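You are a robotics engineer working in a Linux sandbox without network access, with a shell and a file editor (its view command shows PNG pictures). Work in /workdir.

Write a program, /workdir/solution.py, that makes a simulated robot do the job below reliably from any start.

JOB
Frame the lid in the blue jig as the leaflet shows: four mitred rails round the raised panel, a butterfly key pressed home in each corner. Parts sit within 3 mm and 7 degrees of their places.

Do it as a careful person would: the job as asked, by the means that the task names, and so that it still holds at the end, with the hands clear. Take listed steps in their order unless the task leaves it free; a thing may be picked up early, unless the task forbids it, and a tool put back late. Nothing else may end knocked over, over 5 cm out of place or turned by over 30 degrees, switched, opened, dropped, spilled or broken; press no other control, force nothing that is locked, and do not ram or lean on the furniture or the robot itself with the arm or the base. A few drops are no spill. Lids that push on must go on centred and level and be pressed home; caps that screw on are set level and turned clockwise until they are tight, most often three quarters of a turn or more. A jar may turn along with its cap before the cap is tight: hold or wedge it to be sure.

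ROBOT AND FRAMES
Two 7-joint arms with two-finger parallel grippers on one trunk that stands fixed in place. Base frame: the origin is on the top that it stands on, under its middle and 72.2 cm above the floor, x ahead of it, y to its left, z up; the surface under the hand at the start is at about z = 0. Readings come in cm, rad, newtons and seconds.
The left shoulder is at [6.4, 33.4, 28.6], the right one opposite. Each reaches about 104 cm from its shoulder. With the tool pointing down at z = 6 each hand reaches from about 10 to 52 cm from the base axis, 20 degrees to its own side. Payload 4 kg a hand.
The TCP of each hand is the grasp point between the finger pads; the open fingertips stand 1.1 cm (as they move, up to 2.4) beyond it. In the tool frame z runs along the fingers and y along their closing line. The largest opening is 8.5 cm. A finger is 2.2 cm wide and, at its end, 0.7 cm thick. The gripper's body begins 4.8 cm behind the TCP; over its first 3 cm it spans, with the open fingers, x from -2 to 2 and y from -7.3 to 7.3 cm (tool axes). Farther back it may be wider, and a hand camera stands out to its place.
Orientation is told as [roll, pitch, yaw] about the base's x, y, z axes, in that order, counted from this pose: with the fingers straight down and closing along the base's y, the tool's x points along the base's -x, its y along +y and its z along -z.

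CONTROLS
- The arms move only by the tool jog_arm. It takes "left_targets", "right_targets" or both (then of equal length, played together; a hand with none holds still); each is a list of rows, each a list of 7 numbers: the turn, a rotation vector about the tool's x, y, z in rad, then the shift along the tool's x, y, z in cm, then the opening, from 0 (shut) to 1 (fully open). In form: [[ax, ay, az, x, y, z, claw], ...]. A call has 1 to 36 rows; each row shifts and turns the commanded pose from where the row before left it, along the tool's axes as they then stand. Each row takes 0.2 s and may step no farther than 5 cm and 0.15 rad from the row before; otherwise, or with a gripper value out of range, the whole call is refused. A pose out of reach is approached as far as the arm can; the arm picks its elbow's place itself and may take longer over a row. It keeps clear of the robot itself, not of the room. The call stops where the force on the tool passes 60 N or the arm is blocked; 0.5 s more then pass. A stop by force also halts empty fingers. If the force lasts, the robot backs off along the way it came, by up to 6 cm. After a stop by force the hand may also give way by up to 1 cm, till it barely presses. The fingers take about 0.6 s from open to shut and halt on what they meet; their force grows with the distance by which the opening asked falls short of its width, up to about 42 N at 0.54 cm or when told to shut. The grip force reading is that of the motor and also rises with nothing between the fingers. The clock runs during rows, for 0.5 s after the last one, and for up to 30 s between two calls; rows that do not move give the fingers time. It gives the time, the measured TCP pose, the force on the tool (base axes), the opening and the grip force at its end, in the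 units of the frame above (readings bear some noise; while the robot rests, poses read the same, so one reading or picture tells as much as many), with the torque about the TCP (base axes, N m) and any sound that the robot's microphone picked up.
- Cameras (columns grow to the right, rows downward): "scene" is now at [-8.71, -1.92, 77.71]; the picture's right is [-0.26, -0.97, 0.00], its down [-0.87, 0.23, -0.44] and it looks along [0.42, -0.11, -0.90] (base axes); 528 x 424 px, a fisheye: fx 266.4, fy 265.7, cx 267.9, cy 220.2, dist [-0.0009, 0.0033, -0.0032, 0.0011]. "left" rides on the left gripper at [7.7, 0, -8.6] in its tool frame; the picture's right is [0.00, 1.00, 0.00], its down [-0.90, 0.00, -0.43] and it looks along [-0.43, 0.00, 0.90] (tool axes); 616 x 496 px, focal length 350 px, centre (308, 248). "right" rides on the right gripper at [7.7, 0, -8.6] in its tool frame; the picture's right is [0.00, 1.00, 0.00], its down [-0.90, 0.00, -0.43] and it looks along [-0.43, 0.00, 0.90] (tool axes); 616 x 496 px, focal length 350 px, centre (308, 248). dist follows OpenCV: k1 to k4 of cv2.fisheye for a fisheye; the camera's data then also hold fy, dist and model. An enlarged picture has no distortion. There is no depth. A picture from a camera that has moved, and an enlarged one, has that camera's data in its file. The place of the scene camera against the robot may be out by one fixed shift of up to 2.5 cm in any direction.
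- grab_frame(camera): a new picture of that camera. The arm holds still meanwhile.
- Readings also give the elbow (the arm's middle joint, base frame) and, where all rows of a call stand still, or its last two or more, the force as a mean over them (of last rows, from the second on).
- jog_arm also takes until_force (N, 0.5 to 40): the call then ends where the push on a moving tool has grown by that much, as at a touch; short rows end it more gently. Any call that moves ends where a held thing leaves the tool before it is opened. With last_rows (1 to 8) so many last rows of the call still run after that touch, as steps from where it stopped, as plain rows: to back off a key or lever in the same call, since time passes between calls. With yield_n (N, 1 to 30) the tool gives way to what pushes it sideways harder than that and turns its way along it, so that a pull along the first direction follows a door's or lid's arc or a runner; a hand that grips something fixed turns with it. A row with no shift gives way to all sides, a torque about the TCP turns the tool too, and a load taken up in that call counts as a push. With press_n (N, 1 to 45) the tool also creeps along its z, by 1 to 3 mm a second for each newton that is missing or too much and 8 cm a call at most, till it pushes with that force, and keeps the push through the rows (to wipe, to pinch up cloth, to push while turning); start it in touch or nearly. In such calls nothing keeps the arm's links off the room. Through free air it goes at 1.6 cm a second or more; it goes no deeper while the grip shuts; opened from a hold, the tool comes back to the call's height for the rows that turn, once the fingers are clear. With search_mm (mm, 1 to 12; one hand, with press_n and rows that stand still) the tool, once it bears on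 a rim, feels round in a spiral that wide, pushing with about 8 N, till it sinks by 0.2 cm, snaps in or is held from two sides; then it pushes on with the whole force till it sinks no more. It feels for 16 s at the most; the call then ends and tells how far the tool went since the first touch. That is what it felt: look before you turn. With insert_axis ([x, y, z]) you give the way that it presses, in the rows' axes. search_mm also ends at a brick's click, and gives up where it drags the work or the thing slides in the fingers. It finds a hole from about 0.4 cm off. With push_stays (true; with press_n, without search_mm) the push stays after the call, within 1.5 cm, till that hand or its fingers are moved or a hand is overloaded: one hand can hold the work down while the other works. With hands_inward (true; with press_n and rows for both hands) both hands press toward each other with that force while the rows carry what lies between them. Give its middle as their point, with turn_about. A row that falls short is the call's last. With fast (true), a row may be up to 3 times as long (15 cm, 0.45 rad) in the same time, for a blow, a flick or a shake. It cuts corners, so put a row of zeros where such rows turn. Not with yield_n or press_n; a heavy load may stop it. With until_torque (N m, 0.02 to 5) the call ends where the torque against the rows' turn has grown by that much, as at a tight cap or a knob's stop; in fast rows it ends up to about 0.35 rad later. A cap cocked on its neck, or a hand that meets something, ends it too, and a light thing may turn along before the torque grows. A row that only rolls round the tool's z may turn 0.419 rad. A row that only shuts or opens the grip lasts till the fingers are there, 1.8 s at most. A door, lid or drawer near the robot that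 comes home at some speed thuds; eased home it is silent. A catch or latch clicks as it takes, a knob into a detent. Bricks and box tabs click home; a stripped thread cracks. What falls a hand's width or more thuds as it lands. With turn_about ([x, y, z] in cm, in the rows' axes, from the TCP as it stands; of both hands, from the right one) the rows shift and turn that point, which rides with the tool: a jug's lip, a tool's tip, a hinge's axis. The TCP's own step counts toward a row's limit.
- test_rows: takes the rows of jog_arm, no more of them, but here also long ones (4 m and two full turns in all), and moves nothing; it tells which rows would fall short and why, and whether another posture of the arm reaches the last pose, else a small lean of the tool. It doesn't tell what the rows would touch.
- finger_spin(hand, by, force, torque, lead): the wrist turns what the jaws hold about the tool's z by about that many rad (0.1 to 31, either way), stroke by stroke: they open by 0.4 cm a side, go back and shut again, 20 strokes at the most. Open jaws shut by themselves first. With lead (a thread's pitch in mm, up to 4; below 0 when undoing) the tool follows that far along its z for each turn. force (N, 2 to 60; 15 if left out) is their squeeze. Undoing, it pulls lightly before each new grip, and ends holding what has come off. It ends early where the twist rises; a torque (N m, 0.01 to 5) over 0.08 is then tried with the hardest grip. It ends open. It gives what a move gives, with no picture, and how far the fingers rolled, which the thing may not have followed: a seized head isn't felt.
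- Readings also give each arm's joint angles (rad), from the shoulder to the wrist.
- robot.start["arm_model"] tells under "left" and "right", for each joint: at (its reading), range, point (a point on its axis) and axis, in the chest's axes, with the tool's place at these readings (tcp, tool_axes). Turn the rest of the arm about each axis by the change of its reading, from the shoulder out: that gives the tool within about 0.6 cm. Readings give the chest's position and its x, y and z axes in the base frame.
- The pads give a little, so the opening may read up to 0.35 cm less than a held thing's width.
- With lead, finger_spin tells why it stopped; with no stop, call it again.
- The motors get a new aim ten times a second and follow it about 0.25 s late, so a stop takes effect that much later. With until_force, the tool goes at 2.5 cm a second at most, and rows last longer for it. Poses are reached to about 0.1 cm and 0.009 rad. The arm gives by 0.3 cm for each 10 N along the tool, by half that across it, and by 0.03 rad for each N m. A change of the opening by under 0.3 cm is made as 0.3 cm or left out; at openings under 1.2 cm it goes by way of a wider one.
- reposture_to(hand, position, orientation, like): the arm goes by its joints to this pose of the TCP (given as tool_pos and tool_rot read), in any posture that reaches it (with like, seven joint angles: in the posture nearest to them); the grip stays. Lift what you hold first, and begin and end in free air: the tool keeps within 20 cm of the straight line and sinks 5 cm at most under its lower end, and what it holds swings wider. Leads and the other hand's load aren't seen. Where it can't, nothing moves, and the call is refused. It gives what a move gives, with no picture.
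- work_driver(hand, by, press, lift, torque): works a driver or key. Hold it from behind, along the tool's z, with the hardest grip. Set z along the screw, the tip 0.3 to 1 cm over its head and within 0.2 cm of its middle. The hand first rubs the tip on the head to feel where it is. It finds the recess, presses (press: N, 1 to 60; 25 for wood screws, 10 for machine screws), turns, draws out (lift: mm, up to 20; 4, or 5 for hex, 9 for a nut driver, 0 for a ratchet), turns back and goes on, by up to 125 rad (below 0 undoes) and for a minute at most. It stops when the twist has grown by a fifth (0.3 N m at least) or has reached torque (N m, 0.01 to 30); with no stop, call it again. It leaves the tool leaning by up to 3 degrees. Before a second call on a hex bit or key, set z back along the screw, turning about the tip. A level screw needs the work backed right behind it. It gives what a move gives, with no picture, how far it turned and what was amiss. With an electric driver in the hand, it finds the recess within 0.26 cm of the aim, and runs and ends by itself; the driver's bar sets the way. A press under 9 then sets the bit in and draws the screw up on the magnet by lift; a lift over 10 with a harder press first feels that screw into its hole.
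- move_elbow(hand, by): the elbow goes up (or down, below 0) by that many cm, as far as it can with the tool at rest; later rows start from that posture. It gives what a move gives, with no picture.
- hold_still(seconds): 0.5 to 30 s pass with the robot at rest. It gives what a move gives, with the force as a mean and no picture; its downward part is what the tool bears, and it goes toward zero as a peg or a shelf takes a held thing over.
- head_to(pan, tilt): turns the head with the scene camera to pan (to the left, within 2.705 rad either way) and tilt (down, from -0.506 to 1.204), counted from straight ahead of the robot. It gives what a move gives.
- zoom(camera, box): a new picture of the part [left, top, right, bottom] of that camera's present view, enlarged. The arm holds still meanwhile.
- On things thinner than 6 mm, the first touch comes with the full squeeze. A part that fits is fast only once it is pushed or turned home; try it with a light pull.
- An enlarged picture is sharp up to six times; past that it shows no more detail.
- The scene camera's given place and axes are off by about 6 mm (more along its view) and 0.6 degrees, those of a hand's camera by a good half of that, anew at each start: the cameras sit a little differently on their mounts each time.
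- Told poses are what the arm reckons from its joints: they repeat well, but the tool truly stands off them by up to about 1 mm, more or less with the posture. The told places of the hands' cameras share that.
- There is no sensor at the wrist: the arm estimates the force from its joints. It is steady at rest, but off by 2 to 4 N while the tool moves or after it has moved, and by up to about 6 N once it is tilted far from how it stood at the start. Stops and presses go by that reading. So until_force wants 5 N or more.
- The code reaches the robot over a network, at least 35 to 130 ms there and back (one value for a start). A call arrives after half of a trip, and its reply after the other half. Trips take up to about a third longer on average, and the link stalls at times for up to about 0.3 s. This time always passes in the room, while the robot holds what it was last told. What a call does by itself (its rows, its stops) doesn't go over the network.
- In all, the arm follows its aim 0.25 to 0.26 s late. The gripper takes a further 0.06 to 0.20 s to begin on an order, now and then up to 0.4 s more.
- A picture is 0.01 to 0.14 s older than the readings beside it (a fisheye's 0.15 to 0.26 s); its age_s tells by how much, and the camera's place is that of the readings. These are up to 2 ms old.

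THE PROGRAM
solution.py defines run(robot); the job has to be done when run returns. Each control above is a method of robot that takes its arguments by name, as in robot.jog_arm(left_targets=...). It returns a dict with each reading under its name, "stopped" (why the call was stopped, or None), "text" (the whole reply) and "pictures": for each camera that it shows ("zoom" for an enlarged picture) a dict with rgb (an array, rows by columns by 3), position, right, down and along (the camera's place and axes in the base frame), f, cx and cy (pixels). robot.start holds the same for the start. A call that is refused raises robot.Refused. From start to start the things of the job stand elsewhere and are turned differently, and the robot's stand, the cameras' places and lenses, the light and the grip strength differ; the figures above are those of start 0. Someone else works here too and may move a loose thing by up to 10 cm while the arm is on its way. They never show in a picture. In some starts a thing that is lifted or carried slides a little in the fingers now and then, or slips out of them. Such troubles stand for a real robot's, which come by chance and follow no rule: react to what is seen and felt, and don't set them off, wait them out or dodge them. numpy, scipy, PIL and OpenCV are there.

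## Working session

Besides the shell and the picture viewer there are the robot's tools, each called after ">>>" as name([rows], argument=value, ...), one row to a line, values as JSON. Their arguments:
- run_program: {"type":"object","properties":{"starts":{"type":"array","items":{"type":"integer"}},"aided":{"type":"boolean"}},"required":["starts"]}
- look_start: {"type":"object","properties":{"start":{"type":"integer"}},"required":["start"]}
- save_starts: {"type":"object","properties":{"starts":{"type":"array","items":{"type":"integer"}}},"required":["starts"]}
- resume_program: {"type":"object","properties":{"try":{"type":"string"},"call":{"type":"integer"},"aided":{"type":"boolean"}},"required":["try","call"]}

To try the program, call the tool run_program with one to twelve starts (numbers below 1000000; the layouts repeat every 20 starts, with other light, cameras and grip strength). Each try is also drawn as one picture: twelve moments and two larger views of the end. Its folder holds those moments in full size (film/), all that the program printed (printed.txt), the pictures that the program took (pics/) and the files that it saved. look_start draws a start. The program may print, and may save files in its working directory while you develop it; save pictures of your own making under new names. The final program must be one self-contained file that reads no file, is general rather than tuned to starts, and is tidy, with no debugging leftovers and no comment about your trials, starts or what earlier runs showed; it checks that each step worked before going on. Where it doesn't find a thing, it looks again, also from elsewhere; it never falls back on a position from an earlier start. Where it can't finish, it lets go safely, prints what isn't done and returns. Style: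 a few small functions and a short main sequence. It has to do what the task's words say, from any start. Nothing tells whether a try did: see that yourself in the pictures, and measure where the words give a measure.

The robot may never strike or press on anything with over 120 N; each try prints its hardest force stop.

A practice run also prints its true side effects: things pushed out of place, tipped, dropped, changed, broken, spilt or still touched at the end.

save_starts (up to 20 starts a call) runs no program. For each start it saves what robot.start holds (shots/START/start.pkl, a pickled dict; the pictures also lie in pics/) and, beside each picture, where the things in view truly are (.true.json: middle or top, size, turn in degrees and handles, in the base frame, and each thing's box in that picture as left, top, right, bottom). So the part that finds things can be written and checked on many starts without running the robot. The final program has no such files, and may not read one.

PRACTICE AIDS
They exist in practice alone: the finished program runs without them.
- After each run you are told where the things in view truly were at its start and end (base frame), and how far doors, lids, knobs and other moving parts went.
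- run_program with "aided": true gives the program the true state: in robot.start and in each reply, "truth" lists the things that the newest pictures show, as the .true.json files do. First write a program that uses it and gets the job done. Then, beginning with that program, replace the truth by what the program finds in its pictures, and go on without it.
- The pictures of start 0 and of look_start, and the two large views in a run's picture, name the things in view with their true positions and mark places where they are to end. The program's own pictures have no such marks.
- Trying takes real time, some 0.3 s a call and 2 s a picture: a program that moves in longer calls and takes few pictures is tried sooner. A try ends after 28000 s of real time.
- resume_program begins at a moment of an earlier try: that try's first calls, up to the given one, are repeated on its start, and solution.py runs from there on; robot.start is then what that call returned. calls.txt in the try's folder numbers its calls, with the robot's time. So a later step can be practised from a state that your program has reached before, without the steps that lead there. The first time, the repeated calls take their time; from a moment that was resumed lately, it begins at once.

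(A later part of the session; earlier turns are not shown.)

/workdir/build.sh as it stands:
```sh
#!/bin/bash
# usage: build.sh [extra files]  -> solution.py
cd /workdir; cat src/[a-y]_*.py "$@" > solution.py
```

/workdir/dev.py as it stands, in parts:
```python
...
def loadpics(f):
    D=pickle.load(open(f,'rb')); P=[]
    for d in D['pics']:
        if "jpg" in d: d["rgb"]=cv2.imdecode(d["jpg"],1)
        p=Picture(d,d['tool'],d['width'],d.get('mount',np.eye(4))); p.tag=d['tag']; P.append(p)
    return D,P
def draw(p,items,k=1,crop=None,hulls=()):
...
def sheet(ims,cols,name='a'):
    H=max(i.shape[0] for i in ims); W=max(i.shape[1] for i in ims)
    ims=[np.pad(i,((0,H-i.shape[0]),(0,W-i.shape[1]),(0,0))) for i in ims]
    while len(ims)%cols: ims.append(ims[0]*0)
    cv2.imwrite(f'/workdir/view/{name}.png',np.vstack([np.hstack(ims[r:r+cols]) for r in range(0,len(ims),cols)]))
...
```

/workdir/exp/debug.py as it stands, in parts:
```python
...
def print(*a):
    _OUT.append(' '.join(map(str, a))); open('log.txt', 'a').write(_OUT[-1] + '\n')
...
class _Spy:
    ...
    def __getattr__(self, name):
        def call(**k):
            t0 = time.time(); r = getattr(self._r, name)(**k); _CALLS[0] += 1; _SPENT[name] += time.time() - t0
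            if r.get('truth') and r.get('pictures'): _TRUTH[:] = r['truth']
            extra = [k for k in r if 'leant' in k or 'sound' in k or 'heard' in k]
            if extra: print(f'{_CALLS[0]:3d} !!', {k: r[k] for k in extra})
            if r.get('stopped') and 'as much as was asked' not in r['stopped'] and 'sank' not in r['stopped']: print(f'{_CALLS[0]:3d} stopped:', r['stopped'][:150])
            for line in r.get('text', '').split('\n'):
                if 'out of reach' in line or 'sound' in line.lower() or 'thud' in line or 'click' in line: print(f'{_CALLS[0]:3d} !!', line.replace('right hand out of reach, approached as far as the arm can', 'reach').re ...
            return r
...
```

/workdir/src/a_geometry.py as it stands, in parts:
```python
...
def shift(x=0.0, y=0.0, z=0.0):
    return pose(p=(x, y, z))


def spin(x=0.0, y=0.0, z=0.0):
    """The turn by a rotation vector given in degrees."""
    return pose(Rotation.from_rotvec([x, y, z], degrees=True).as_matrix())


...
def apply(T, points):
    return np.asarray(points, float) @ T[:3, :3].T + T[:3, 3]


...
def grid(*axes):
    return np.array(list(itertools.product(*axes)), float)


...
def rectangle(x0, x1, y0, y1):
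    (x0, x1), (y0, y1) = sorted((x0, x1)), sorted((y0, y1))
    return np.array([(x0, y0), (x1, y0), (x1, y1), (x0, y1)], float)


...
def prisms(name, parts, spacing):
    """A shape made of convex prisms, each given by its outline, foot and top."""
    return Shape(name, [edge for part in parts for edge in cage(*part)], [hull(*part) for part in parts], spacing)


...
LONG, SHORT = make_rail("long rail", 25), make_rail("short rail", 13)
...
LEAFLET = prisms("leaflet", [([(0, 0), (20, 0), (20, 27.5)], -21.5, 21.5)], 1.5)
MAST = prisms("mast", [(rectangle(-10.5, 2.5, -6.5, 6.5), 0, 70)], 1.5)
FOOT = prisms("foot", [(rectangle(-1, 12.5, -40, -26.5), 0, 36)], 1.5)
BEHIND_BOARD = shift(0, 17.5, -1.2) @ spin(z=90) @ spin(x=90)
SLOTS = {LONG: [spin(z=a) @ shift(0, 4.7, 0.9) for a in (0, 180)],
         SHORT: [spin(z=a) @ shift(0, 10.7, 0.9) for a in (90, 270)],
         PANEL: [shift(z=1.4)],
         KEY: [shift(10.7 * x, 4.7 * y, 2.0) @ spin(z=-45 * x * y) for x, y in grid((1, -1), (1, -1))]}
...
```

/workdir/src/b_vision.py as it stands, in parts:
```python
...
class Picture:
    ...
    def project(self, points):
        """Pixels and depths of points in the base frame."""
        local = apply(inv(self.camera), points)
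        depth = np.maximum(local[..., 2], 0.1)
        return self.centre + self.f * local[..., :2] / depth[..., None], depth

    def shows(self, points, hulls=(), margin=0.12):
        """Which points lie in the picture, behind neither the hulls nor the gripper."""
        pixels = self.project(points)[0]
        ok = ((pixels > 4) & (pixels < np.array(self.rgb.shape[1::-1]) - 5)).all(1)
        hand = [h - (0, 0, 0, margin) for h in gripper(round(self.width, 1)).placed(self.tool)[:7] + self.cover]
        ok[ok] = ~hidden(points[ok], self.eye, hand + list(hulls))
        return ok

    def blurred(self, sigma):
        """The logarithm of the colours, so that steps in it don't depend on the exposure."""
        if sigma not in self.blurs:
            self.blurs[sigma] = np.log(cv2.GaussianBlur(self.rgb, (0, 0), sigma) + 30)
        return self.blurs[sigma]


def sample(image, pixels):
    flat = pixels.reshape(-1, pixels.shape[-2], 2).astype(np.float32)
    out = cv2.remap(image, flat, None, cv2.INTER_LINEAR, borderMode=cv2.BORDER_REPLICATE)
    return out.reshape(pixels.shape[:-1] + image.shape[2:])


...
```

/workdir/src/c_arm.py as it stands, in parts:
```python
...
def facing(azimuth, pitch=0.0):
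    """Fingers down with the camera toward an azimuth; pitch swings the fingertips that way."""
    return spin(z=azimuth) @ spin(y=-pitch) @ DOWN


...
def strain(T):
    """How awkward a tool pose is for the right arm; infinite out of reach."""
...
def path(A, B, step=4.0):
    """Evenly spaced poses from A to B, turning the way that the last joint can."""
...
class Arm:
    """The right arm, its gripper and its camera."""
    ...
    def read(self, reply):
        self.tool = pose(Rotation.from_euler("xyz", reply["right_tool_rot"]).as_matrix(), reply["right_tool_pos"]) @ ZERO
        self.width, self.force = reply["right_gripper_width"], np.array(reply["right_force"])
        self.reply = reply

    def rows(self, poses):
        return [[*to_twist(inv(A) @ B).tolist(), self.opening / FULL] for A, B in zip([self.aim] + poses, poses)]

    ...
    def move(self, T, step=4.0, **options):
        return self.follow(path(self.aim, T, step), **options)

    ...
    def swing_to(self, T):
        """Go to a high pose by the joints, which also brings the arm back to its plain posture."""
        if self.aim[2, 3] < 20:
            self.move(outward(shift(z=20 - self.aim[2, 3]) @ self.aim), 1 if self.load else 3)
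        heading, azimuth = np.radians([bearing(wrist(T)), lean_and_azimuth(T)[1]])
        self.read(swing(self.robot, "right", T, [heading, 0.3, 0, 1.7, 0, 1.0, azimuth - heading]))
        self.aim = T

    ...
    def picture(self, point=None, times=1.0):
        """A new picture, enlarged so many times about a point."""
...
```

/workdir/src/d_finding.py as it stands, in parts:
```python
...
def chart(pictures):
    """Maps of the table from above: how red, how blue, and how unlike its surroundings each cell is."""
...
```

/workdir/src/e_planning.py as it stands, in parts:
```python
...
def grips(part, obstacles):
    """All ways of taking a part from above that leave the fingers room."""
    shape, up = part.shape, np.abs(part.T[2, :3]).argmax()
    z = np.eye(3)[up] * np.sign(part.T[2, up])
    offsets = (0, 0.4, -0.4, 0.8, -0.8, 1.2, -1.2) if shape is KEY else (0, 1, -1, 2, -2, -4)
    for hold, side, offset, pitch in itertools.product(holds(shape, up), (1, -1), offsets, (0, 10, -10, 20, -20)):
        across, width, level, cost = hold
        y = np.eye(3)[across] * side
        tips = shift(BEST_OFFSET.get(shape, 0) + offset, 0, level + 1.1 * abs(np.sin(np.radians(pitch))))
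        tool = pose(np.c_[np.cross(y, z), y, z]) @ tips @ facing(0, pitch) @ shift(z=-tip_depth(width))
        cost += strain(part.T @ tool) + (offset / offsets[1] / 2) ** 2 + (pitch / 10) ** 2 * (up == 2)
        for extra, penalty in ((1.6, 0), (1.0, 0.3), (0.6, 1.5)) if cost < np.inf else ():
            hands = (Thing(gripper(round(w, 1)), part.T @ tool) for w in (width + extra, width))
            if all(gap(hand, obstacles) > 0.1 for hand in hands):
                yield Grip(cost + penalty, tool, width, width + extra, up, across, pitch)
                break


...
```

```bash
cd /workdir && grep -vE "step|floor|place|sits" runs/018_start1/log.txt | sed -n '1,48p' | cut -c1-180; echo; grep '!!' runs/018_start1/log.txt | cut -c1-200 | tail -5; echo; grep '!!' runs/018_start[02]/log.txt | cut -c1-200
```

```text
 21 jig    [ 33.52 -31.5    3.2 ] -45.07 0.71 r[-0.03 -0.1   0.12] t[ 0.121 -0.045 -0.082]
 21 loose  (l [ 14. -12.   2.] 0.88) (l [ 19. -17.   2.] 0.86) (s [21.  4.  2.] 0.89) (s [  4. -11.   2.] 0.89) (p [ 47. -48.   3.] 0.59) (k [ 44. -66.   1.] 0.76) (k [ 45. -61.   
 26 exam   long rail [ 14.15 -11.87   2.1 ] [ 0. -0.  1.] 0.74 TRUE d=[ 0.05 -0.17  0.  ] tilt 0
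 26 plan   (3.60 5.20 2 1 -10) 1
 29 pick   0.75 (0.02 0.02)
 32 grip   3.60 3.60 33.80 [ 1.01  0.56 -0.07  2.28 -0.04  0.47 -0.26]
 34 load   0.78 r[0.02 0.04 0.1 ] t[ 0.014  0.026 -0.131]
 36 load   0.87 r[ 0.01 -0.39  0.09] t[ 0.019 -0.036  0.015]
 51 exam   long rail [ 19.16 -16.86   2.1 ] [ 0. -0.  1.] 0.58 TRUE d=[-0.04 -0.06  0.  ] tilt 0
 51 plan   (3.60 5.20 2 1 -10) 0
 54 pick   0.76 (0.13 0.03)
 57 grip   3.60 3.60 33.30 [ 0.79  0.55 -0.08  2.31  0.08  0.46 -0.15]
 58 stopped: stopped in row 7 (right hand): the held thing left the tool; the commanded pose is now the measured one
TROUBLE: the long rail slipped out
 70 jig    [ 33.5  -31.53   3.2 ] -45.01 0.59 r[-0.03 -0.1   0.12] t[ 0.121 -0.045 -0.082]
 70 loose  (l [ 20. -17.   2.] 0.88) (s [21.  3.  2.] 0.89) (s [  5. -11.   2.] 0.87) (p [ 47. -48.   3.] 0.75) (k [ 45. -61.   2.] 0.57) (k [ 44. -65.   1.] 0.72) (k [ 59. -52.   
 75 exam   long rail [ 19.52 -17.08   2.1 ] [ 0. -0.  1.] 0.62 TRUE d=[ 0.02 -0.18  0.  ] tilt 0
 75 plan   (3.60 5.20 2 1 -10) 0
 78 pick   0.77 (0.04 0.02)
 81 grip   3.60 3.60 33.80 [ 0.9   0.55  0.08  2.31 -0.12  0.46  0.07]
 83 load   0.90 r[ 0.02 -0.28  0.1 ] t[-0.056  0.019  0.01 ]
 85 load   0.90 r[0.01 0.08 0.04] t[ 0.005  0.015 -0.055]
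100 exam   short rail [20.88  3.33  2.1 ] [-0.  0.  1.] 0.71 TRUE d=[-0.02 -0.17  0.  ] tilt 0
100 plan   (3.60 5.20 2 1 0) 1
103 pick   0.86 (0.05 0.09)
106 grip   3.60 3.60 33.70 [ 1.2   0.63  0.03  2.03 -0.02  0.48 -0.51]
109 load   0.92 r[-0.   -0.7  -0.04] t[ 0.002 -0.039 -0.033]
111 load   0.93 r[-0.01 -0.14 -0.06] t[ 0.026  0.006 -0.017]
124 !! reach: row 1 [0.284, 0.389, 0.592, 2.063, -0.295, 0.777, -1.876]
128 exam   short rail [  4.76 -10.98   2.1 ] [ 0. -0.  1.] 0.83 TRUE d=[-0.04 -0.08  0.  ] tilt 0
128 plan   (3.60 5.20 2 1 20) None
130 !! reach: row 1 [0.157, 0.295, -0.668, 2.37, -0.288, 0.77, 2.293]
132 pick   0.86 (0.10 0.05)
135 grip   1.57 3.60 33.30 [ 0.85  0.72 -0.6   2.19  0.32  0.65  2.25]
TROUBLE: the short rail wasn't gripped
147 jig    [ 33.49 -31.52   3.2 ] -44.90 0.56 r[-0.03 -0.1   0.12] t[ 0.121 -0.045 -0.082]
147 loose  (s [  3. -12.   2.] 0.86) (p [ 47. -48.   3.] 0.70) (k [ 44. -66.   1.] 0.72) (k [ 45. -61.   2.] 0.60) (k [ 59. -52.   2.] 0.79) (k [ 59. -45.   2.] 0.51) (k [ 85. -58.
152 exam   short rail [  3.29 -12.1    2.1 ] [ 0. -0.  1.] 0.83 TRUE d=[-0.01 -0.1   0.  ] tilt 0
TROUBLE: the short rail can't be gripped where it lies
164 jig    [ 33.51 -31.52   3.2 ] -45.02 0.60 r[-0.03 -0.1   0.12] t[ 0.121 -0.045 -0.082]
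164 loose  (s [  3. -12.   2.] 0.88) (p [ 47. -48.   3.] 0.73) (k [ 45. -61.   2.] 0.59) (k [ 44. -66.   1.] 0.73) (k [ 59. -52.   2.] 0.79) (k [ 59. -45.   2.] 0.67)
168 !! reach: row 1 [0.567, 0.29, -0.34, 2.306, -0.325, 0.866, 2.482]
170 exam   short rail [  3.26 -12.08   2.1 ] [ 0. -0.  1.] 0.81 TRUE d=[-0.04 -0.08  0.  ] tilt 0
TROUBLE: the short rail can't be gripped where it lies
182 jig    [ 33.5  -31.53   3.2 ] -45.00 0.65 r[-0.03 -0.1   0.12] t[ 0.121 -0.045 -0.082]
182 loose  (s [  3. -12.   2.] 0.87) (p [ 47. -48.   3.] 0.73) (k [ 45. -61.   2.] 0.63) (k [ 44. -66.   1.] 0.75) (k [ 59. -52.   2.] 0.82) (k [ 59. -45.   2.] 0.69)
187 exam   short rail [  3.29 -12.09   2.1 ] [ 0. -0.  1.] 0.87 TRUE d=[-0.01 -0.09  0.  ] tilt 0
TROUBLE: the short rail can't be gripped where it lies

291 !! reach: row 1 [0.344, 0.335, -0.63, 2.299, -0.216, 0.834, 2.337]
309 !! reach: row 1 [0.565, 0.291, -0.344, 2.306, -0.325, 0.864, 2.482]
344 !! reach: row 1 [0.564, 0.291, -0.346, 2.306, -0.323, 0.866, 2.48]
379 !! reach: row 1 [0.351, 0.332, -0.62, 2.299, -0.222, 0.836, 2.344]
397 !! reach: row 1 [0.564, 0.29, -0.351, 2.307, -0.323, 0.862, 2.478]

runs/018_start0/log.txt: 28 !! reach: row 1 [0.583, 0.41, -0.599, 1.974, 0.148, 1.07, -0.475]
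runs/018_start0/log.txt:148 !! reach: row 1 [0.539, 0.222, 0.84, 2.363, -0.391, 0.796, -0.407]
runs/018_start0/log.txt:151 !! reach: row 1 [0.206, 0.454, 0.51, 1.808, -0.192, 0.878, -0.674]
runs/018_start0/log.txt:342 !! reach: row 1 [0.152, 0.248, 0.33, 2.41, -0.152, 0.504, -1.265]
runs/018_start2/log.txt: 73 !! reach: row 1 [0.314, 0.4, -0.152, 1.991, 0.159, 0.745, 1.782]
```

View /workdir/runs/018_start1/film.png

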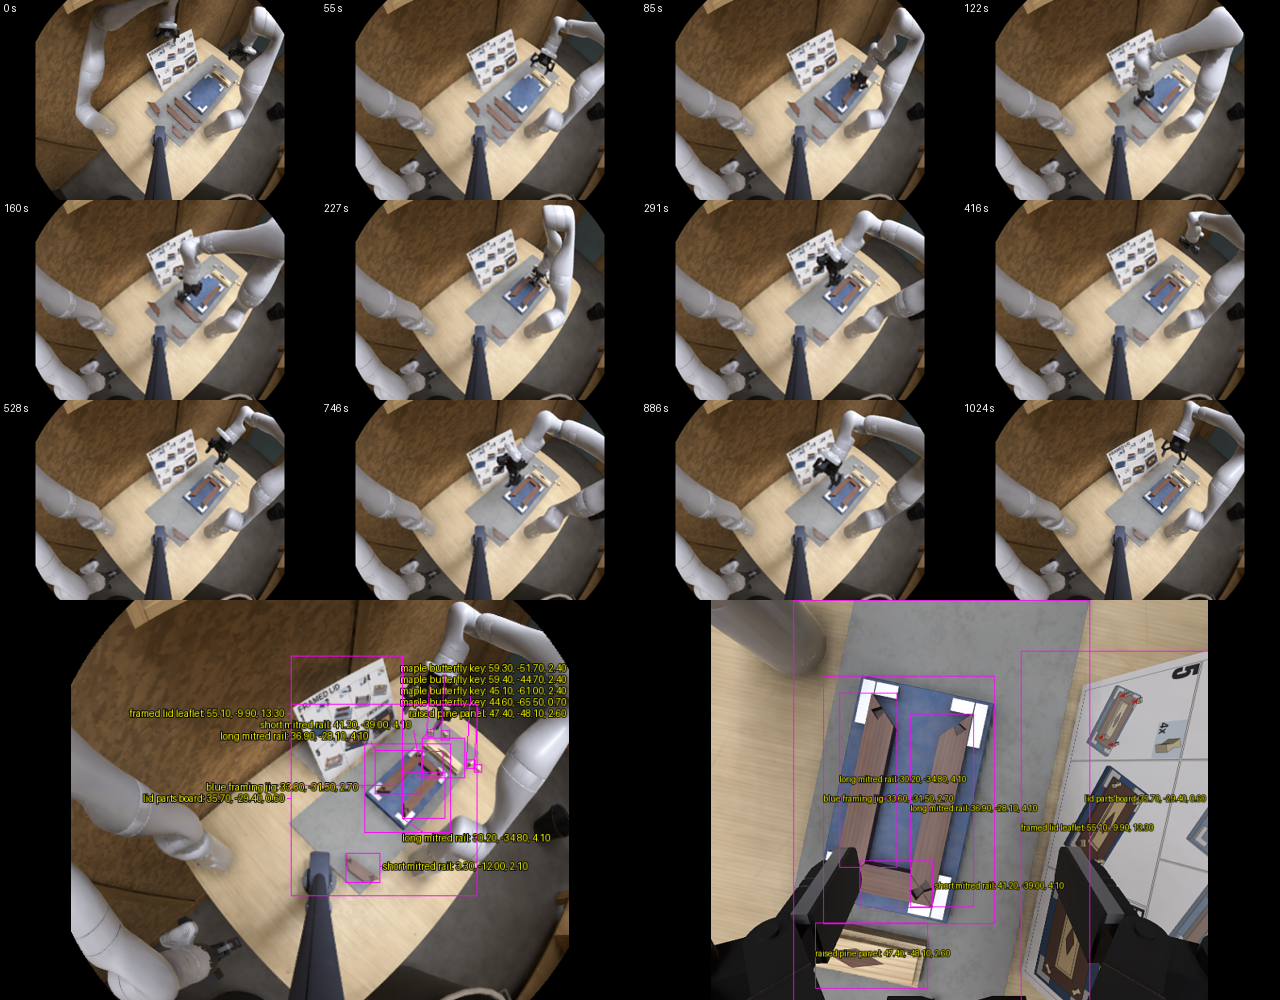

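```bash
cd /workdir && sed -n '120,136p' runs/018_start1/calls.txt | awk '{printf "%s:%s:%s ", $1,$2,$4}'; r=runs/018_start1; python - <<'EOF'
import pickle,cv2,numpy as np
exec(open('dev.py').read())
D,P=loadpics('runs/018_start1/data.pkl')
sel=[p for p in P if p.tag in ('126','128','132','152','150')]
print([p.tag for p in sel])
sheet([draw(p,[(MAST,np.eye(4)),(FOOT,np.eye(4))]) for p in sel[:4]],2)
EOF
```

```text
120:232.4:jog_arm 121:233.5:jog_arm 122:233.6:grab_frame 123:234.7:jog_arm 124:236.4:move_elbow 125:241.8:jog_arm 126:242.0:grab_frame 127:247.3:jog_arm 128:247.5:grab_frame 129:249.8:jog_arm 130:251.1:move_elbow 131:254.6:jog_arm 132:254.7:grab_frame 133:255.6:jog_arm 134:257.5:jog_arm 135:258.9:jog_arm 136:260.1:jog_arm ['126', '128', '132', '150', '152']
```

View /workdir/view/a.png

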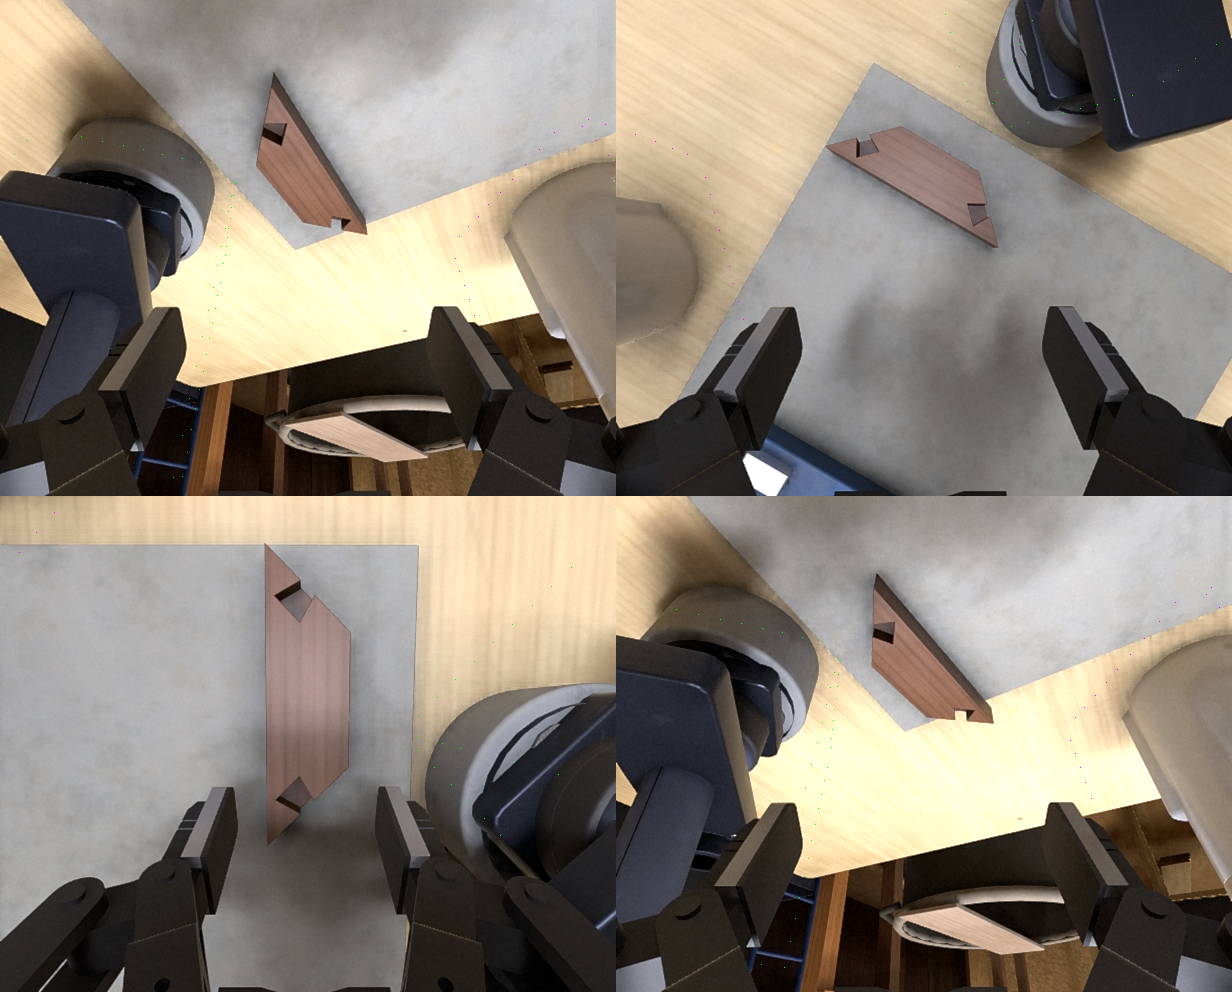

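```bash
cd /workdir && python - <<'EOF'
exec(open('dev.py').read())
D,P=loadpics('runs/018_start1/data.pkl')
P={p.tag:p for p in P}
def ray(p,u,v):
    d=p.camera[:3,:3]@np.r_[(np.array([u,v])-p.centre)/p.f,1]; return p.eye,d/norm(d)
def tri(rays):
    A=sum(np.eye(3)-np.outer(d,d) for o,d in rays); b=sum((np.eye(3)-np.outer(d,d))@o for o,d in rays); x=np.linalg.solve(A,b)
    return x,[round(norm(np.cross(x-o,d)),2) for o,d in rays]
for a in [(128,212),(12,176)]:
    print(tri([ray(P['126'],*a),ray(P['128'],500,143)]))
print(tri([ray(P['126'],128,212),ray(P['128'],500,143),ray(P['150'],102,675-496)]))
print('plate',tri([ray(P['126'],172,207),ray(P['128'],430,103),ray(P['132'],484,812-496)]))
for tag,pts in (('128',[(372,75),(390,120),(440,146),(385,20)]),('132',[(427,790-496),(450,725-496),(520,690-496)])):
  for u,v in pts:
    o,d=ray(P[tag],u,v); print(tag,(o-d*o[2]/d[2]).round(1), o.round(0))
EOF
cat > exp/e1.py <<'EOF'

def run(robot):
    import builtins
    arm = Arm(robot)
    builtins.print(robot.start['right_joint angles'])
    for x, y in ((4.8, -10.9), (3.3, -12.1)):
      for az, pitch in ((225, 0), (225, 10), (225, 20), (225, 30), (45, 0), (45, -10), (45, -20)):
        for off in (0, 1.8):
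            T = shift(x, y, 1.45 + 1.1 * abs(np.sin(np.radians(pitch)))) @ spin(z=45) @ shift(off) @ spin(z=-45) @ facing(az, pitch) @ shift(z=-2.3)
            hover = T @ shift(z=-8)
            poses = path(arm.aim, hover, 10) + path(hover, T, 2)
            t = robot.test_rows(right_targets=[r[:6] + [0.6] for r in arm.rows(poses)])['text']
            builtins.print(x, az, pitch, off, round(strain(T), 1), len(poses), t[:110].replace('\n', ' '))
EOF
./build.sh exp/e1.py
```

```text
(array([ 6.991, -2.627,  9.842]), [np.float64(0.07), np.float64(0.07)])
(array([7.071, 0.275, 8.54 ]), [np.float64(1.92), np.float64(1.92)])
(array([ 6.992, -2.635,  9.781]), [np.float64(0.11), np.float64(0.03), np.float64(0.08)])
plate (array([ 3.084, -3.306,  5.391]), [np.float64(0.07), np.float64(0.06), np.float64(0.03)])
128 [-1.6 -4.6  0. ] [  9. -12.  26.]
128 [ 2.  -4.1  0. ] [  9. -12.  26.]
128 [ 4.7 -1.1  0. ] [  9. -12.  26.]
128 [-5.2 -2.7  0. ] [  9. -12.  26.]
132 [ 3.6 -3.3  0. ] [  5. -11.  18.]
132 [ 0.4 -4.9  0. ] [  5. -11.  18.]
132 [-3.4 -3.7  0. ] [  5. -11.  18.]
```

>>> resume_program(try="018_start1", call=130)

```text
start 1: the program ran to its end; ended at 256 s after 28 calls; force stops 0; side effects: none; picture: runs/019_start1/film.png
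truly, at the start (base frame, cm): blue framing jig middle [33.6, -31.5, 2.7], turned -45.0 degrees; long mitred rail middle [19.2, -16.8, 2.1], turned 45.0 degrees; short mitred rail middle [4.8, -10.9, 2.1], turned 45.0 degrees; long mitred rail middle [14.1, -11.7, 2.1], turned 45.0 degrees; short mitred rail middle [20.9, 3.5, 2.1], turned -143.0 degrees; raised pine panel middle [47.4, -48.1, 2.6], turned 45.0 degrees; maple butterfly key middle [44.6, -65.5, 0.7], turned -32.0 degrees; maple butterfly key middle [45.1, -61.0, 2.4], turned 121.0 degrees; maple butterfly key middle [59.4, -44.7, 2.4], turned 86.0 degrees; maple butterfly key middle [59.3, -51.7, 2.4], turned -157.0 degrees; framed lid leaflet middle [55.1, -9.9, 13.3], turned -45.0 degrees; lid parts board middle [35.7, -29.4, 0.6], turned -45.0 degrees
truly, at the end (base frame, cm): blue framing jig middle [33.6, -31.5, 2.7], turned -45.0 degrees; long mitred rail middle [36.9, -28.1, 4.1], turned 135.0 degrees; short mitred rail middle [4.8, -10.9, 2.1], turned 45.0 degrees; long mitred rail middle [30.2, -34.8, 4.1], turned -45.0 degrees; short mitred rail middle [41.2, -39.0, 4.1], turned 45.0 degrees; raised pine panel middle [47.4, -48.1, 2.6], turned 45.0 degrees; maple butterfly key middle [44.6, -65.5, 0.7], turned -32.0 degrees; maple butterfly key middle [45.1, -61.0, 2.4], turned 121.0 degrees; maple butterfly key middle [59.3, -51.7, 2.4], turned -157.0 degrees; lid parts board middle [35.7, -29.4, 0.6], turned -45.0 degrees; framed lid leaflet middle [55.1, -9.9, 13.3], turned -45.0 degrees
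[0.157, 0.295, -0.668, 2.37, -0.288, 0.77, 2.293]
4.8 225 0 0 inf 9 right hand would fall short: row 9 (row 9: joint 4 at its end (1 is at the shoulder); short by 0.9 cm and 0.0 
4.8 225 0 1.8 inf 9 every row is in reach
4.8 225 10 0 1.6 9 every row is in reach
4.8 225 10 1.8 1.2 9 every row is in reach
4.8 225 20 0 1.4 9 every row is in reach
4.8 225 20 1.8 1.5 9 every row is in reach
4.8 225 30 0 1.7 10 every row is in reach
4.8 225 30 1.8 1.8 10 every row is in reach
4.8 45 0 0 inf 13 right hand would fall short: row 13 (row 13: joint 4 at its end (1 is at the shoulder); short by 0.9 cm and 0.
4.8 45 0 1.8 inf 13 every row is in reach
4.8 45 -10 0 0.5 13 every row is in reach
4.8 45 -10 1.8 0.0 13 every row is in reach
4.8 45 -20 0 0.0 13 every row is in reach
4.8 45 -20 1.8 0.0 13 every row is in reach
3.3 225 0 0 inf 9 right hand would fall short: row 7, 8, 9 (row 7: joint 4 at its end (1 is at the shoulder); short by 0.6 cm an
3.3 225 0 1.8 inf 9 every row is in reach
3.3 225 10 0 2.4 9 every row is in reach
3.3 225 10 1.8 1.5 9 every row is in reach
3.3 225 20 0 1.3 9 every row is in reach
3.3 225 20 1.8 1.4 9 every row is in reach
3.3 225 30 0 1.6 10 every row is in reach
3.3 225 30 1.8 1.7 10 every row is in reach
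3.3 45 0 0 inf 13 right hand would fall short: row 11, 12, 13 (row 11: joint 4 at its end (1 is at the shoulder); short by 0.8 c
3.3 45 0 1.8 inf 13 right hand would fall short: row 12 (row 12: joint 4 at its end (1 is at the shoulder); short by 0.8 cm and 0.
3.3 45 -10 0 1.5 13 every row is in reach
3.3 45 -10 1.8 0.5 13 every row is in reach
3.3 45 -20 0 0.0 13 every row is in reach
3.3 45 -20 1.8 0.0 13 every row is in reach
```

```bash
cd /workdir && cat > exp/e1.py <<'EOF'

def run(robot):
    arm = Arm(robot)
    arm.swing_to(shift(32, 0, 18) @ facing(180, 60) ) if False else None
    arm.move(shift(20, -12, 22) @ facing(200, 20))
    arm.move(shift(24, 0, 14) @ facing(180, 50)); arm.picture()
    arm.move(shift(16, -16, 14) @ facing(135, 50)); arm.picture()
    robot.head_to(pan=-0.55, tilt=1.0); arm.picture()
    arm.move(shift(24, 0, 14) @ facing(180, 50)); arm.picture()
EOF
./build.sh exp/e1.py exp/debug.py
```

```text
(no output)
```

>>> resume_program(try="018_start1", call=130)

```text
start 1: the program ran to its end; ended at 263 s after 9 calls; force stops 0; side effects: none; picture: runs/020_start1/film.png
truly, at the start (base frame, cm): blue framing jig middle [33.6, -31.5, 2.7], turned -45.0 degrees; long mitred rail middle [19.2, -16.8, 2.1], turned 45.0 degrees; short mitred rail middle [4.8, -10.9, 2.1], turned 45.0 degrees; long mitred rail middle [14.1, -11.7, 2.1], turned 45.0 degrees; short mitred rail middle [20.9, 3.5, 2.1], turned -143.0 degrees; raised pine panel middle [47.4, -48.1, 2.6], turned 45.0 degrees; maple butterfly key middle [44.6, -65.5, 0.7], turned -32.0 degrees; maple butterfly key middle [45.1, -61.0, 2.4], turned 121.0 degrees; maple butterfly key middle [59.4, -44.7, 2.4], turned 86.0 degrees; maple butterfly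 key middle [59.3, -51.7, 2.4], turned -157.0 degrees; framed lid leaflet middle [55.1, -9.9, 13.3], turned -45.0 degrees; lid parts board middle [35.7, -29.4, 0.6], turned -45.0 degrees
truly, at the end (base frame, cm): blue framing jig middle [33.6, -31.5, 2.7], turned -45.0 degrees; long mitred rail middle [36.9, -28.1, 4.1], turned 135.0 degrees; short mitred rail middle [4.8, -10.9, 2.1], turned 45.0 degrees; long mitred rail middle [30.2, -34.8, 4.1], turned -45.0 degrees; short mitred rail middle [41.2, -39.0, 4.1], turned 45.0 degrees; raised pine panel middle [47.4, -48.1, 2.6], turned 45.0 degrees; framed lid leaflet middle [55.1, -9.9, 13.3], turned -45.0 degrees; lid parts board middle [35.7, -29.4, 0.6], turned -45.0 degrees
calls 9 pics 4 real s 19 cpu 1 {'jog_arm': 11, 'grab_frame': 7, 'head_to': 1} reach: 0 surveys: 0
```

```bash
cd /workdir && python - <<'EOF'
exec(open('dev.py').read())
D,P=loadpics('runs/020_start1/data.pkl')
ims=[]
for p in P:
    im=draw(p,[])
    for z in (0,5,10,15,20):
        for (x,y),c in (((0,0),(0,255,0)),((7,0),(0,0,255)),((-7,0),(255,0,0)),((0,-5),(0,255,255)),((0,5),(255,0,255))):
            u,v=p.project(np.array([x,y,z],float))[0]; cv2.circle(im,(int(u),int(v)),2,c,-1)
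    ims.append(im)
sheet(ims,2)
EOF
```

```text
(no output)
```

View /workdir/view/a.png

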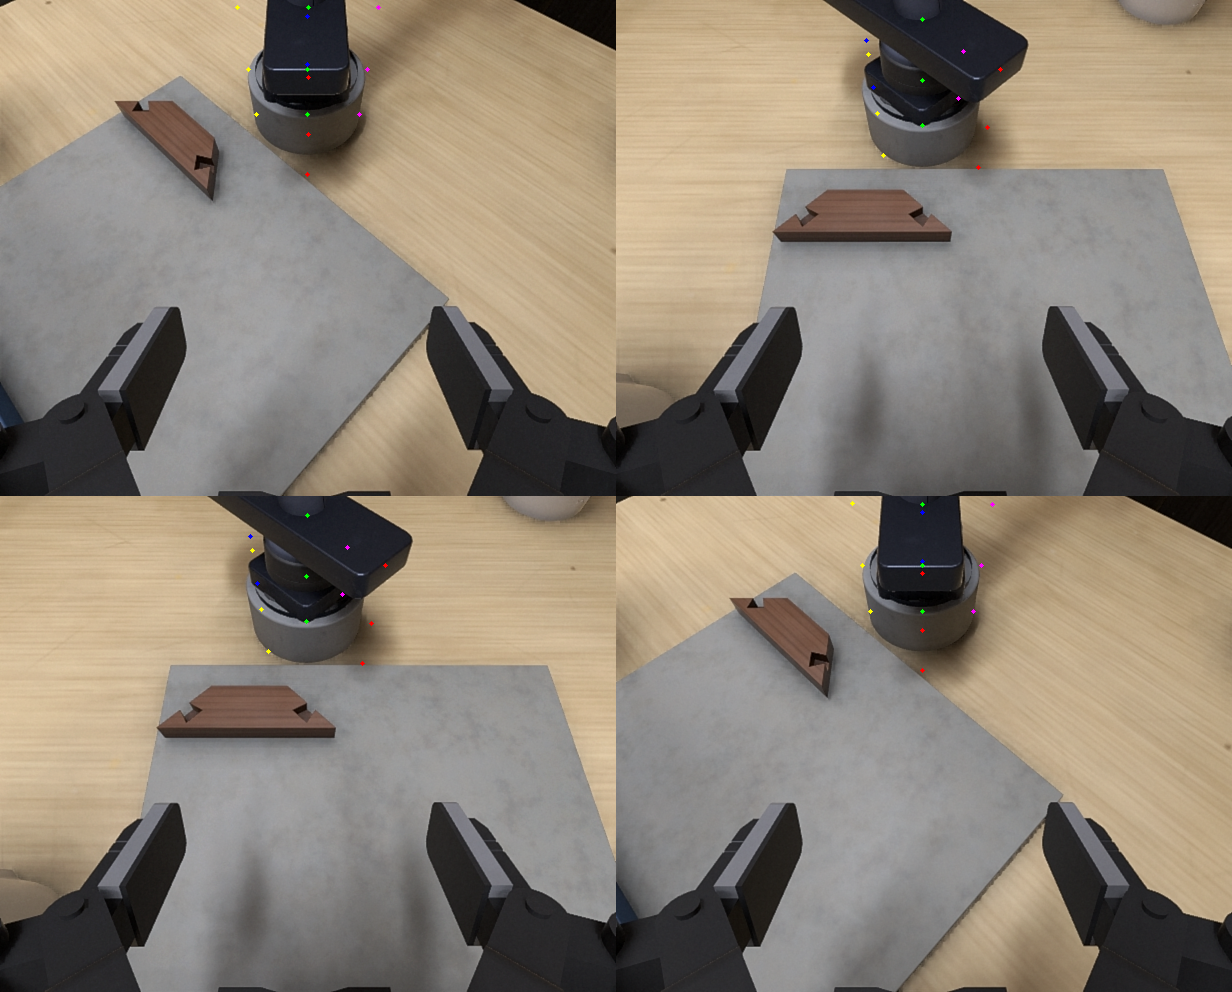

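```bash
cd /workdir && python - <<'EOF'
def sub(f, a, b):
    s = open(f).read(); assert s.count(a) == 1, (f, a, s.count(a)); open(f, 'w').write(s.replace(a, b))
A, B, C, D, E, F = 'src/a_geometry.py', 'src/b_vision.py', 'src/c_arm.py', 'src/d_finding.py', 'src/e_planning.py', 'src/f_work.py'
sub(A, '''MAST = prisms("mast", [(rectangle(-10.5, 2.5, -6.5, 6.5), 0, 70)], 1.5)
FOOT = prisms("foot", [(rectangle(-1, 12.5, -40, -26.5), 0, 36)], 1.5)''',
'''OCTAGON = np.array([apply(spin(z=angle), (1.08, 0, 0))[:2] for angle in range(0, 360, 45)])
MAST = prisms("mast", [(5.2 * OCTAGON, 0, 6), (rectangle(-12, 7.3, -3.3, 3.3), 6, 10.3), (rectangle(-11, 2.5, -2.5, 2.5), 10, 70)], 1.5)
FOOT = prisms("foot", [(6.8 * OCTAGON + (6, -33), 0, 36)], 1.5)''')
sub(E, '''(0, 1, -1, 2, -2, -4)\n''', '''(0, 1, -1, 2, -2) + (-4,) * (shape is not SHORT)\n''')
sub('exp/debug.py', "if 'out of reach' in line or", "if ('out of reach' in line and name != 'move_elbow') or")
EOF
sed -n '/exam   key/,$p' runs/018_start0/log.txt | grep -vE "step|floor|grip |!!" | cut -c1-200; grep -E "sits|press" runs/018_start2/log.txt | tail -14
```

```text
180 exam   key [ 68.97 -52.57   2.4 ] [ 0. -0.  1.] 0.86 TRUE d=[-0.03 -0.07  0.  ] tilt 0
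180 plan   (2.40 4.00 2 0 0) 0
183 pick   0.81 (0.11 0.21)
187 held   0.62 r[ 0.  0. -0.] t[-0.04   0.027 -0.   ]
188 stopped: stopped in row 25 (right hand): the held thing left the tool; the commanded pose is now the measured one
TROUBLE: the key slipped out
200 jig    [ 37.4 -26.6   3.2] 32.33 0.72 r[-0.26 -0.43 -0.13] t[ 0.098 -0.014 -0.123]
200 loose  (k [ 60. -40.   2.] 0.62) (k [ 54. -49.   2.] 0.51) (k [ 65. -58.   2.] 0.65) (k [ 44. -56.   1.] 0.73) (k [ 76. -45.   2.] 0.34) (k [ 30. -41.   1.] 0.34) (k [ 29. -37.   6.] 0.50) (k [ 24
205 exam   key [ 44.36 -56.02   1.2 ] [0. 0. 1.] 0.73 TRUE d=[-0.04 -0.12  0.  ] tilt 0
205 plan   (2.40 4.00 2 0 0) 0
208 pick   0.84 (0.07 0.87)
212 held   0.79 r[-0. -0.  0.] t[-0.015  0.07   0.   ]
215 load   0.60 r[-0.   -0.03  0.  ] t[-0.001 -0.005 -0.186]
215 place  0.96 r[ 0. -0. -0.] t[ 0.028 -0.052 -0.   ]
217 load   0.62 r[-0.   -0.04 -0.  ] t[-0.001 -0.006 -0.051]
226 press  -0.07 [-8.8 -4.  34.4]
232 exam   key [ 65.41 -58.57   0.81] [-0.08  1.   -0.  ] 0.77 TRUE d=[-0.09 -0.07  0.11] tilt 90
232 plan   (2.40 4.00 1 0 0) None
235 pick   0.83 (0.04 2.52)
239 held   0.73 r[ 0. -0.  0.] t[-0.013  0.071  0.006]
242 load   0.70 r[0.   0.03 0.  ] t[-0.006  0.051 -0.124]
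243 park   r[ 0.2   0.02 -0.11] t[-0.045  0.183  0.048] [-0.5 -1.7  1.4]
250 exam   key [ 54.16 -57.7    1.9 ] [-0.  1.  0.] 0.69 TRUE d=[-0.04 -0.1   0.  ] tilt 90
250 plan   (2.40 4.00 1 0 -20) None
253 pick   0.86 (0.12 0.39)
257 held   0.71 r[-0. -0. -0.] t[-0.04   0.088  0.014]
258 stopped: stopped in row 36 (right hand): the held thing left the tool; the commanded pose is now the measured one
TROUBLE: the key slipped out
270 jig    [ 37.39 -26.61   3.2 ] 32.29 0.75 r[-0.26 -0.43 -0.13] t[ 0.098 -0.014 -0.123]
270 loose  (k [ 60. -40.   2.] 0.62) (k [ 54. -49.   2.] 0.52) (k [ 43. -63.   1.] 0.62) (k [ 29. -37.   6.] 0.44) (k [ 25. -32.   2.] 0.35) (k [ 24. -30.   5.] 0.54) (k [ 21. -27.   1.] 0.34) (k [ 31
275 exam   key [ 60.23 -40.44   2.4 ] [0. 0. 1.] 0.74 TRUE d=[-0.07 -0.14  0.  ] tilt 0
275 plan   (2.40 4.00 2 0 0) 1
278 pick   0.87 (0.07 1.09)
282 held   0.77 r[-0.  0.  0.] t[-0.041  0.097  0.   ]
284 load   0.76 r[-0.    0.03  0.  ] t[-0.001  0.04   0.001]
284 place  0.94 r[-0. -0.  0.] t[-0.028  0.019 -0.   ]
286 load   0.72 r[-0.    0.01  0.  ] t[-0.001  0.01   0.01 ]
295 press  -0.04 [-8.4 -3.1 34. ]
301 exam   key [ 43.07 -62.7    0.7 ] [-0.  1. -0.] 0.65 TRUE d=[-0.03  0.    0.  ] tilt 90
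301 plan   (2.40 4.00 1 0 -20) None
304 pick   0.70 (0.15 0.50)
308 held   0.57 r[-0.  0. -0.] t[-0.059  0.053  0.021]
311 load   0.80 r[-0.    0.04  0.  ] t[ 0.332  0.005 -0.172]
312 park   r[-0.03  0.1  -0.03] t[-0.043  0.086  0.096] [-0.4 -3.3  0. ]
319 exam   key [ 45.61 -49.04   2.4 ] [-0. -0.  1.] 0.70 TRUE d=[ 0.01 -0.04  0.  ] tilt 0
319 plan   (2.40 4.00 2 0 0) 3
322 pick   0.75 (0.07 0.42)
326 held   0.64 r[-0.  0.  0.] t[-0.056  0.051  0.   ]
328 load   0.66 r[-0.    0.04  0.  ] t[-0.    -0.032  0.064]
328 place  0.93 r[-0. -0.  0.] t[ 0.04  0.1  -0.  ]
330 load   0.76 r[-0.    0.04  0.  ] t[-0.    -0.018 -0.067]
339 press  -0.08 [-5.5 -0.2 34.6]
346 sits   key 2 0.24 0.34 1.37
346 exam   key [ 22.6  -29.72   2.11] [-0.16  0.99  0.04] 0.55 TRUE d=[-8.3   6.58 -3.09] tilt 0
TROUBLE: the key can't be gripped where it lies
357 jig    [ 37.42 -26.6    3.2 ] 32.33 0.72 r[-0.26 -0.43 -0.13] t[ 0.098 -0.014 -0.123]
357 loose  (k [ 54. -49.   2.] 0.62)
362 exam   key [ 54.21 -49.1    2.4 ] [0. 0. 1.] 0.69 TRUE d=[ 0.01 -0.1   0.  ] tilt 0
362 plan   (2.40 4.00 2 0 -10) 2
365 pick   0.85 (0.12 0.44)
369 held   0.70 r[-0.  0. -0.] t[-0.074 -0.003  0.013]
371 load   0.71 r[-0.   -0.01  0.  ] t[-0.009  0.089 -0.046]
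371 place  0.81 r[-0.  0. -0.] t[-0.046  0.101 -0.   ]
373 load   0.72 r[ 0.   -0.01 -0.  ] t[-0.001  0.006 -0.006]
382 press  -0.12 [-2.   2.4 34.2]
390 sits   long rail 0 0.73 0.11 0.11
390 sits   long rail 1 0.61 0.06 0.05
390 sits   short rail 1 0.63 0.06 0.00
390 sits   short rail 0 0.63 0.03 0.55
390 sits   panel 0 0.71 0.02 0.03
390 sits   key 0 0.66 0.06 0.43
390 sits   key 1 0.60 0.09 0.01
390 sits   key 3 0.63 0.10 0.99
390 sits   key 2 0.70 0.06 0.15
390 end   
calls 390 pics 102 real s 1154 cpu 106 {'reposture_to': 122, 'jog_arm': 793, 'grab_frame': 74, 'move_elbow': 5, 'zoom': 52}
151 press  0.00 [-2.8 -0.6 15.9]
179 press  -0.08 [-5.9 -3.7 33.7]
232 press  -0.07 [-6.   0.3 35.2]
258 press  -0.09 [-10.2  -0.1  35.2]
286 press  -0.07 [-4.7 -1.8 35. ]
294 sits   long rail 0 0.71 0.04 0.01
294 sits   long rail 1 0.74 0.04 0.03
294 sits   short rail 0 0.69 0.05 0.11
294 sits   short rail 1 0.60 0.05 0.08
294 sits   panel 0 0.70 0.05 0.05
294 sits   key 1 0.64 0.09 0.65
294 sits   key 2 0.64 0.05 0.29
294 sits   key 3 0.67 0.12 0.88
294 sits   key 0 0.62 0.10 0.57
```

```bash
cd /workdir && cat > t5.py <<'EOF'
exec(open('dev.py').read())
def feats(p, pts):
    c = sample(p.blurred(1.0), p.project(pts)[0][None])[0]
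    return c @ (1,-1.6,0.6), c @ (-1,0,1), c.mean(1)
for run in sys.argv[1:]:
    D,P=loadpics(f'runs/{run}/data.pkl')
    S=P[:7]; 
    tot=chart(S)
    tr={t['name']:t for d in D['pics'][:7] for t in d['truth']}
    b=tr['lid parts board']; B=shift(*b['centre'])@spin(z=b['yaw'])
    g=apply(B,grid(np.arange(22,38,1.),np.arange(-14,14,1.),[0.6])); r0,b0,l0=[np.median(x) for x in feats(S[0],g[S[0].shows(g)])]
    print(run,'board',np.round([r0,b0,l0],2))
    for e in D['log']:
        if e['tag']=='exam' and e['things']:
            name,T=e['things'][0]; p=P[e['id']]; sh={s.name:s for s in SLOTS}[name]
            r,b,l=feats(p,apply(T,sh.points*0.6))
            print(f"  {e['call']} {name[:5]:5}",T[:3,3].round(0),'red',np.percentile(r-r0,[10,50,90]).round(2),'blue',np.percentile(b-b0,[10,50,90]).round(2),'lum',np.percentile(l-l0,[10,50,90]).round(2))
EOF
python t5.py 018_start0 018_start2 018_start1 | awk '!/short/ || n++<4'
```

```text
018_start0 board [-0.03 -0.07  5.06]
  26 long  [18. -8.  2.] red [0.13 0.14 0.15] blue [-0.29 -0.25 -0.19] lum [-0.58 -0.31 -0.25]
  47 long  [ 27. -13.   2.] red [0.13 0.14 0.15] blue [-0.26 -0.22 -0.17] lum [-0.49 -0.21 -0.16]
  72 long  [23. -5.  2.] red [0.12 0.14 0.15] blue [-0.26 -0.2  -0.15] lum [-0.44 -0.29 -0.21]
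  97 short [ 8. -7.  2.] red [0.12 0.13 0.14] blue [-0.19 -0.16 -0.14] lum [-0.22 -0.14 -0.08]
  124 short [27. 10.  2.] red [0.14 0.15 0.16] blue [-0.44 -0.41 -0.38] lum [-0.86 -0.77 -0.71]
  153 panel [ 51. -45.   3.] red [-0.01  0.    0.07] blue [-0.31 -0.28 -0.24] lum [-0.19  0.19  0.29]
  180 key   [ 69. -53.   2.] red [-0.01 -0.01  0.  ] blue [-0.22 -0.21 -0.2 ] lum [0.04 0.07 0.1 ]
  205 key   [ 44. -56.   1.] red [-0.01 -0.    0.  ] blue [-0.37 -0.33 -0.13] lum [-0.36 -0.22  0.34]
  232 key   [ 65. -59.   1.] red [-0.01 -0.01 -0.  ] blue [-0.21 -0.2  -0.18] lum [0.19 0.23 0.28]
  250 key   [ 54. -58.   2.] red [-0.01 -0.01  0.01] blue [-0.3  -0.22 -0.18] lum [-0.44  0.01  0.1 ]
  275 key   [ 60. -40.   2.] red [-0.01 -0.    0.01] blue [-0.25 -0.18 -0.12] lum [-0.46 -0.2   0.34]
  301 key   [ 43. -63.   1.] red [-0.02 -0.01 -0.01] blue [-0.22 -0.2  -0.19] lum [0.03 0.07 0.11]
  319 key   [ 46. -49.   2.] red [-0.01 -0.    0.02] blue [-0.31 -0.14 -0.13] lum [-0.52  0.41  0.46]
  346 key   [ 23. -30.   2.] red [0.01 0.14 0.16] blue [-0.29 -0.27  0.07] lum [-0.48 -0.35  0.39]
  362 key   [ 54. -49.   2.] red [-0.01 -0.    0.02] blue [-0.31 -0.14 -0.12] lum [-0.61  0.34  0.38]
018_start2 board [0.02 0.03 5.21]
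  26 long  [21. -5.  2.] red [0.12 0.13 0.15] blue [-0.3  -0.23 -0.16] lum [-0.62 -0.31 -0.27]
  51 long  [ 26. -10.   2.] red [0.12 0.14 0.15] blue [-0.33 -0.23 -0.17] lum [-0.67 -0.28 -0.22]
  77 short [12. -4.  2.] red [0.13 0.14 0.15] blue [-0.32 -0.26 -0.23] lum [-0.73 -0.46 -0.28]
  104 short [29. 13.  2.] red [0.13 0.13 0.14] blue [-0.25 -0.22 -0.18] lum [-0.39 -0.33 -0.22]
  130 panel [ 54. -41.   3.] red [-0.01  0.01  0.1 ] blue [-0.32 -0.26 -0.2 ] lum [-0.25 -0.02  0.27]
  157 key   [ 51. -57.   1.] red [-0.01 -0.   -0.  ] blue [-0.41 -0.4  -0.15] lum [-0.69 -0.57  0.27]
  185 key   [ 71. -45.   2.] red [0.   0.01 0.01] blue [-0.24 -0.2  -0.19] lum [-0.16  0.02  0.06]
  210 key   [ 66. -40.   2.] red [0.   0.01 0.02] blue [-0.23 -0.16 -0.14] lum [-0.42  0.16  0.27]
  238 key   [ 64. -57.   2.] red [-0.    0.01  0.01] blue [-0.42 -0.23 -0.2 ] lum [-0.43 -0.08 -0.01]
  264 key   [ 59. -40.   2.] red [-0.01 -0.    0.01] blue [-0.28 -0.12 -0.1 ] lum [-0.52  0.36  0.39]
018_start1 board [ 0.01 -0.01  5.08]
  26 long  [ 14. -12.   2.] red [0.13 0.14 0.15] blue [-0.35 -0.28 -0.21] lum [-0.49 -0.35 -0.27]
  51 long  [ 19. -17.   2.] red [0.12 0.14 0.15] blue [-0.35 -0.27 -0.19] lum [-0.65 -0.44 -0.33]
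  75 long  [ 20. -17.   2.] red [0.12 0.14 0.15] blue [-0.37 -0.27 -0.2 ] lum [-0.58 -0.42 -0.35]
```

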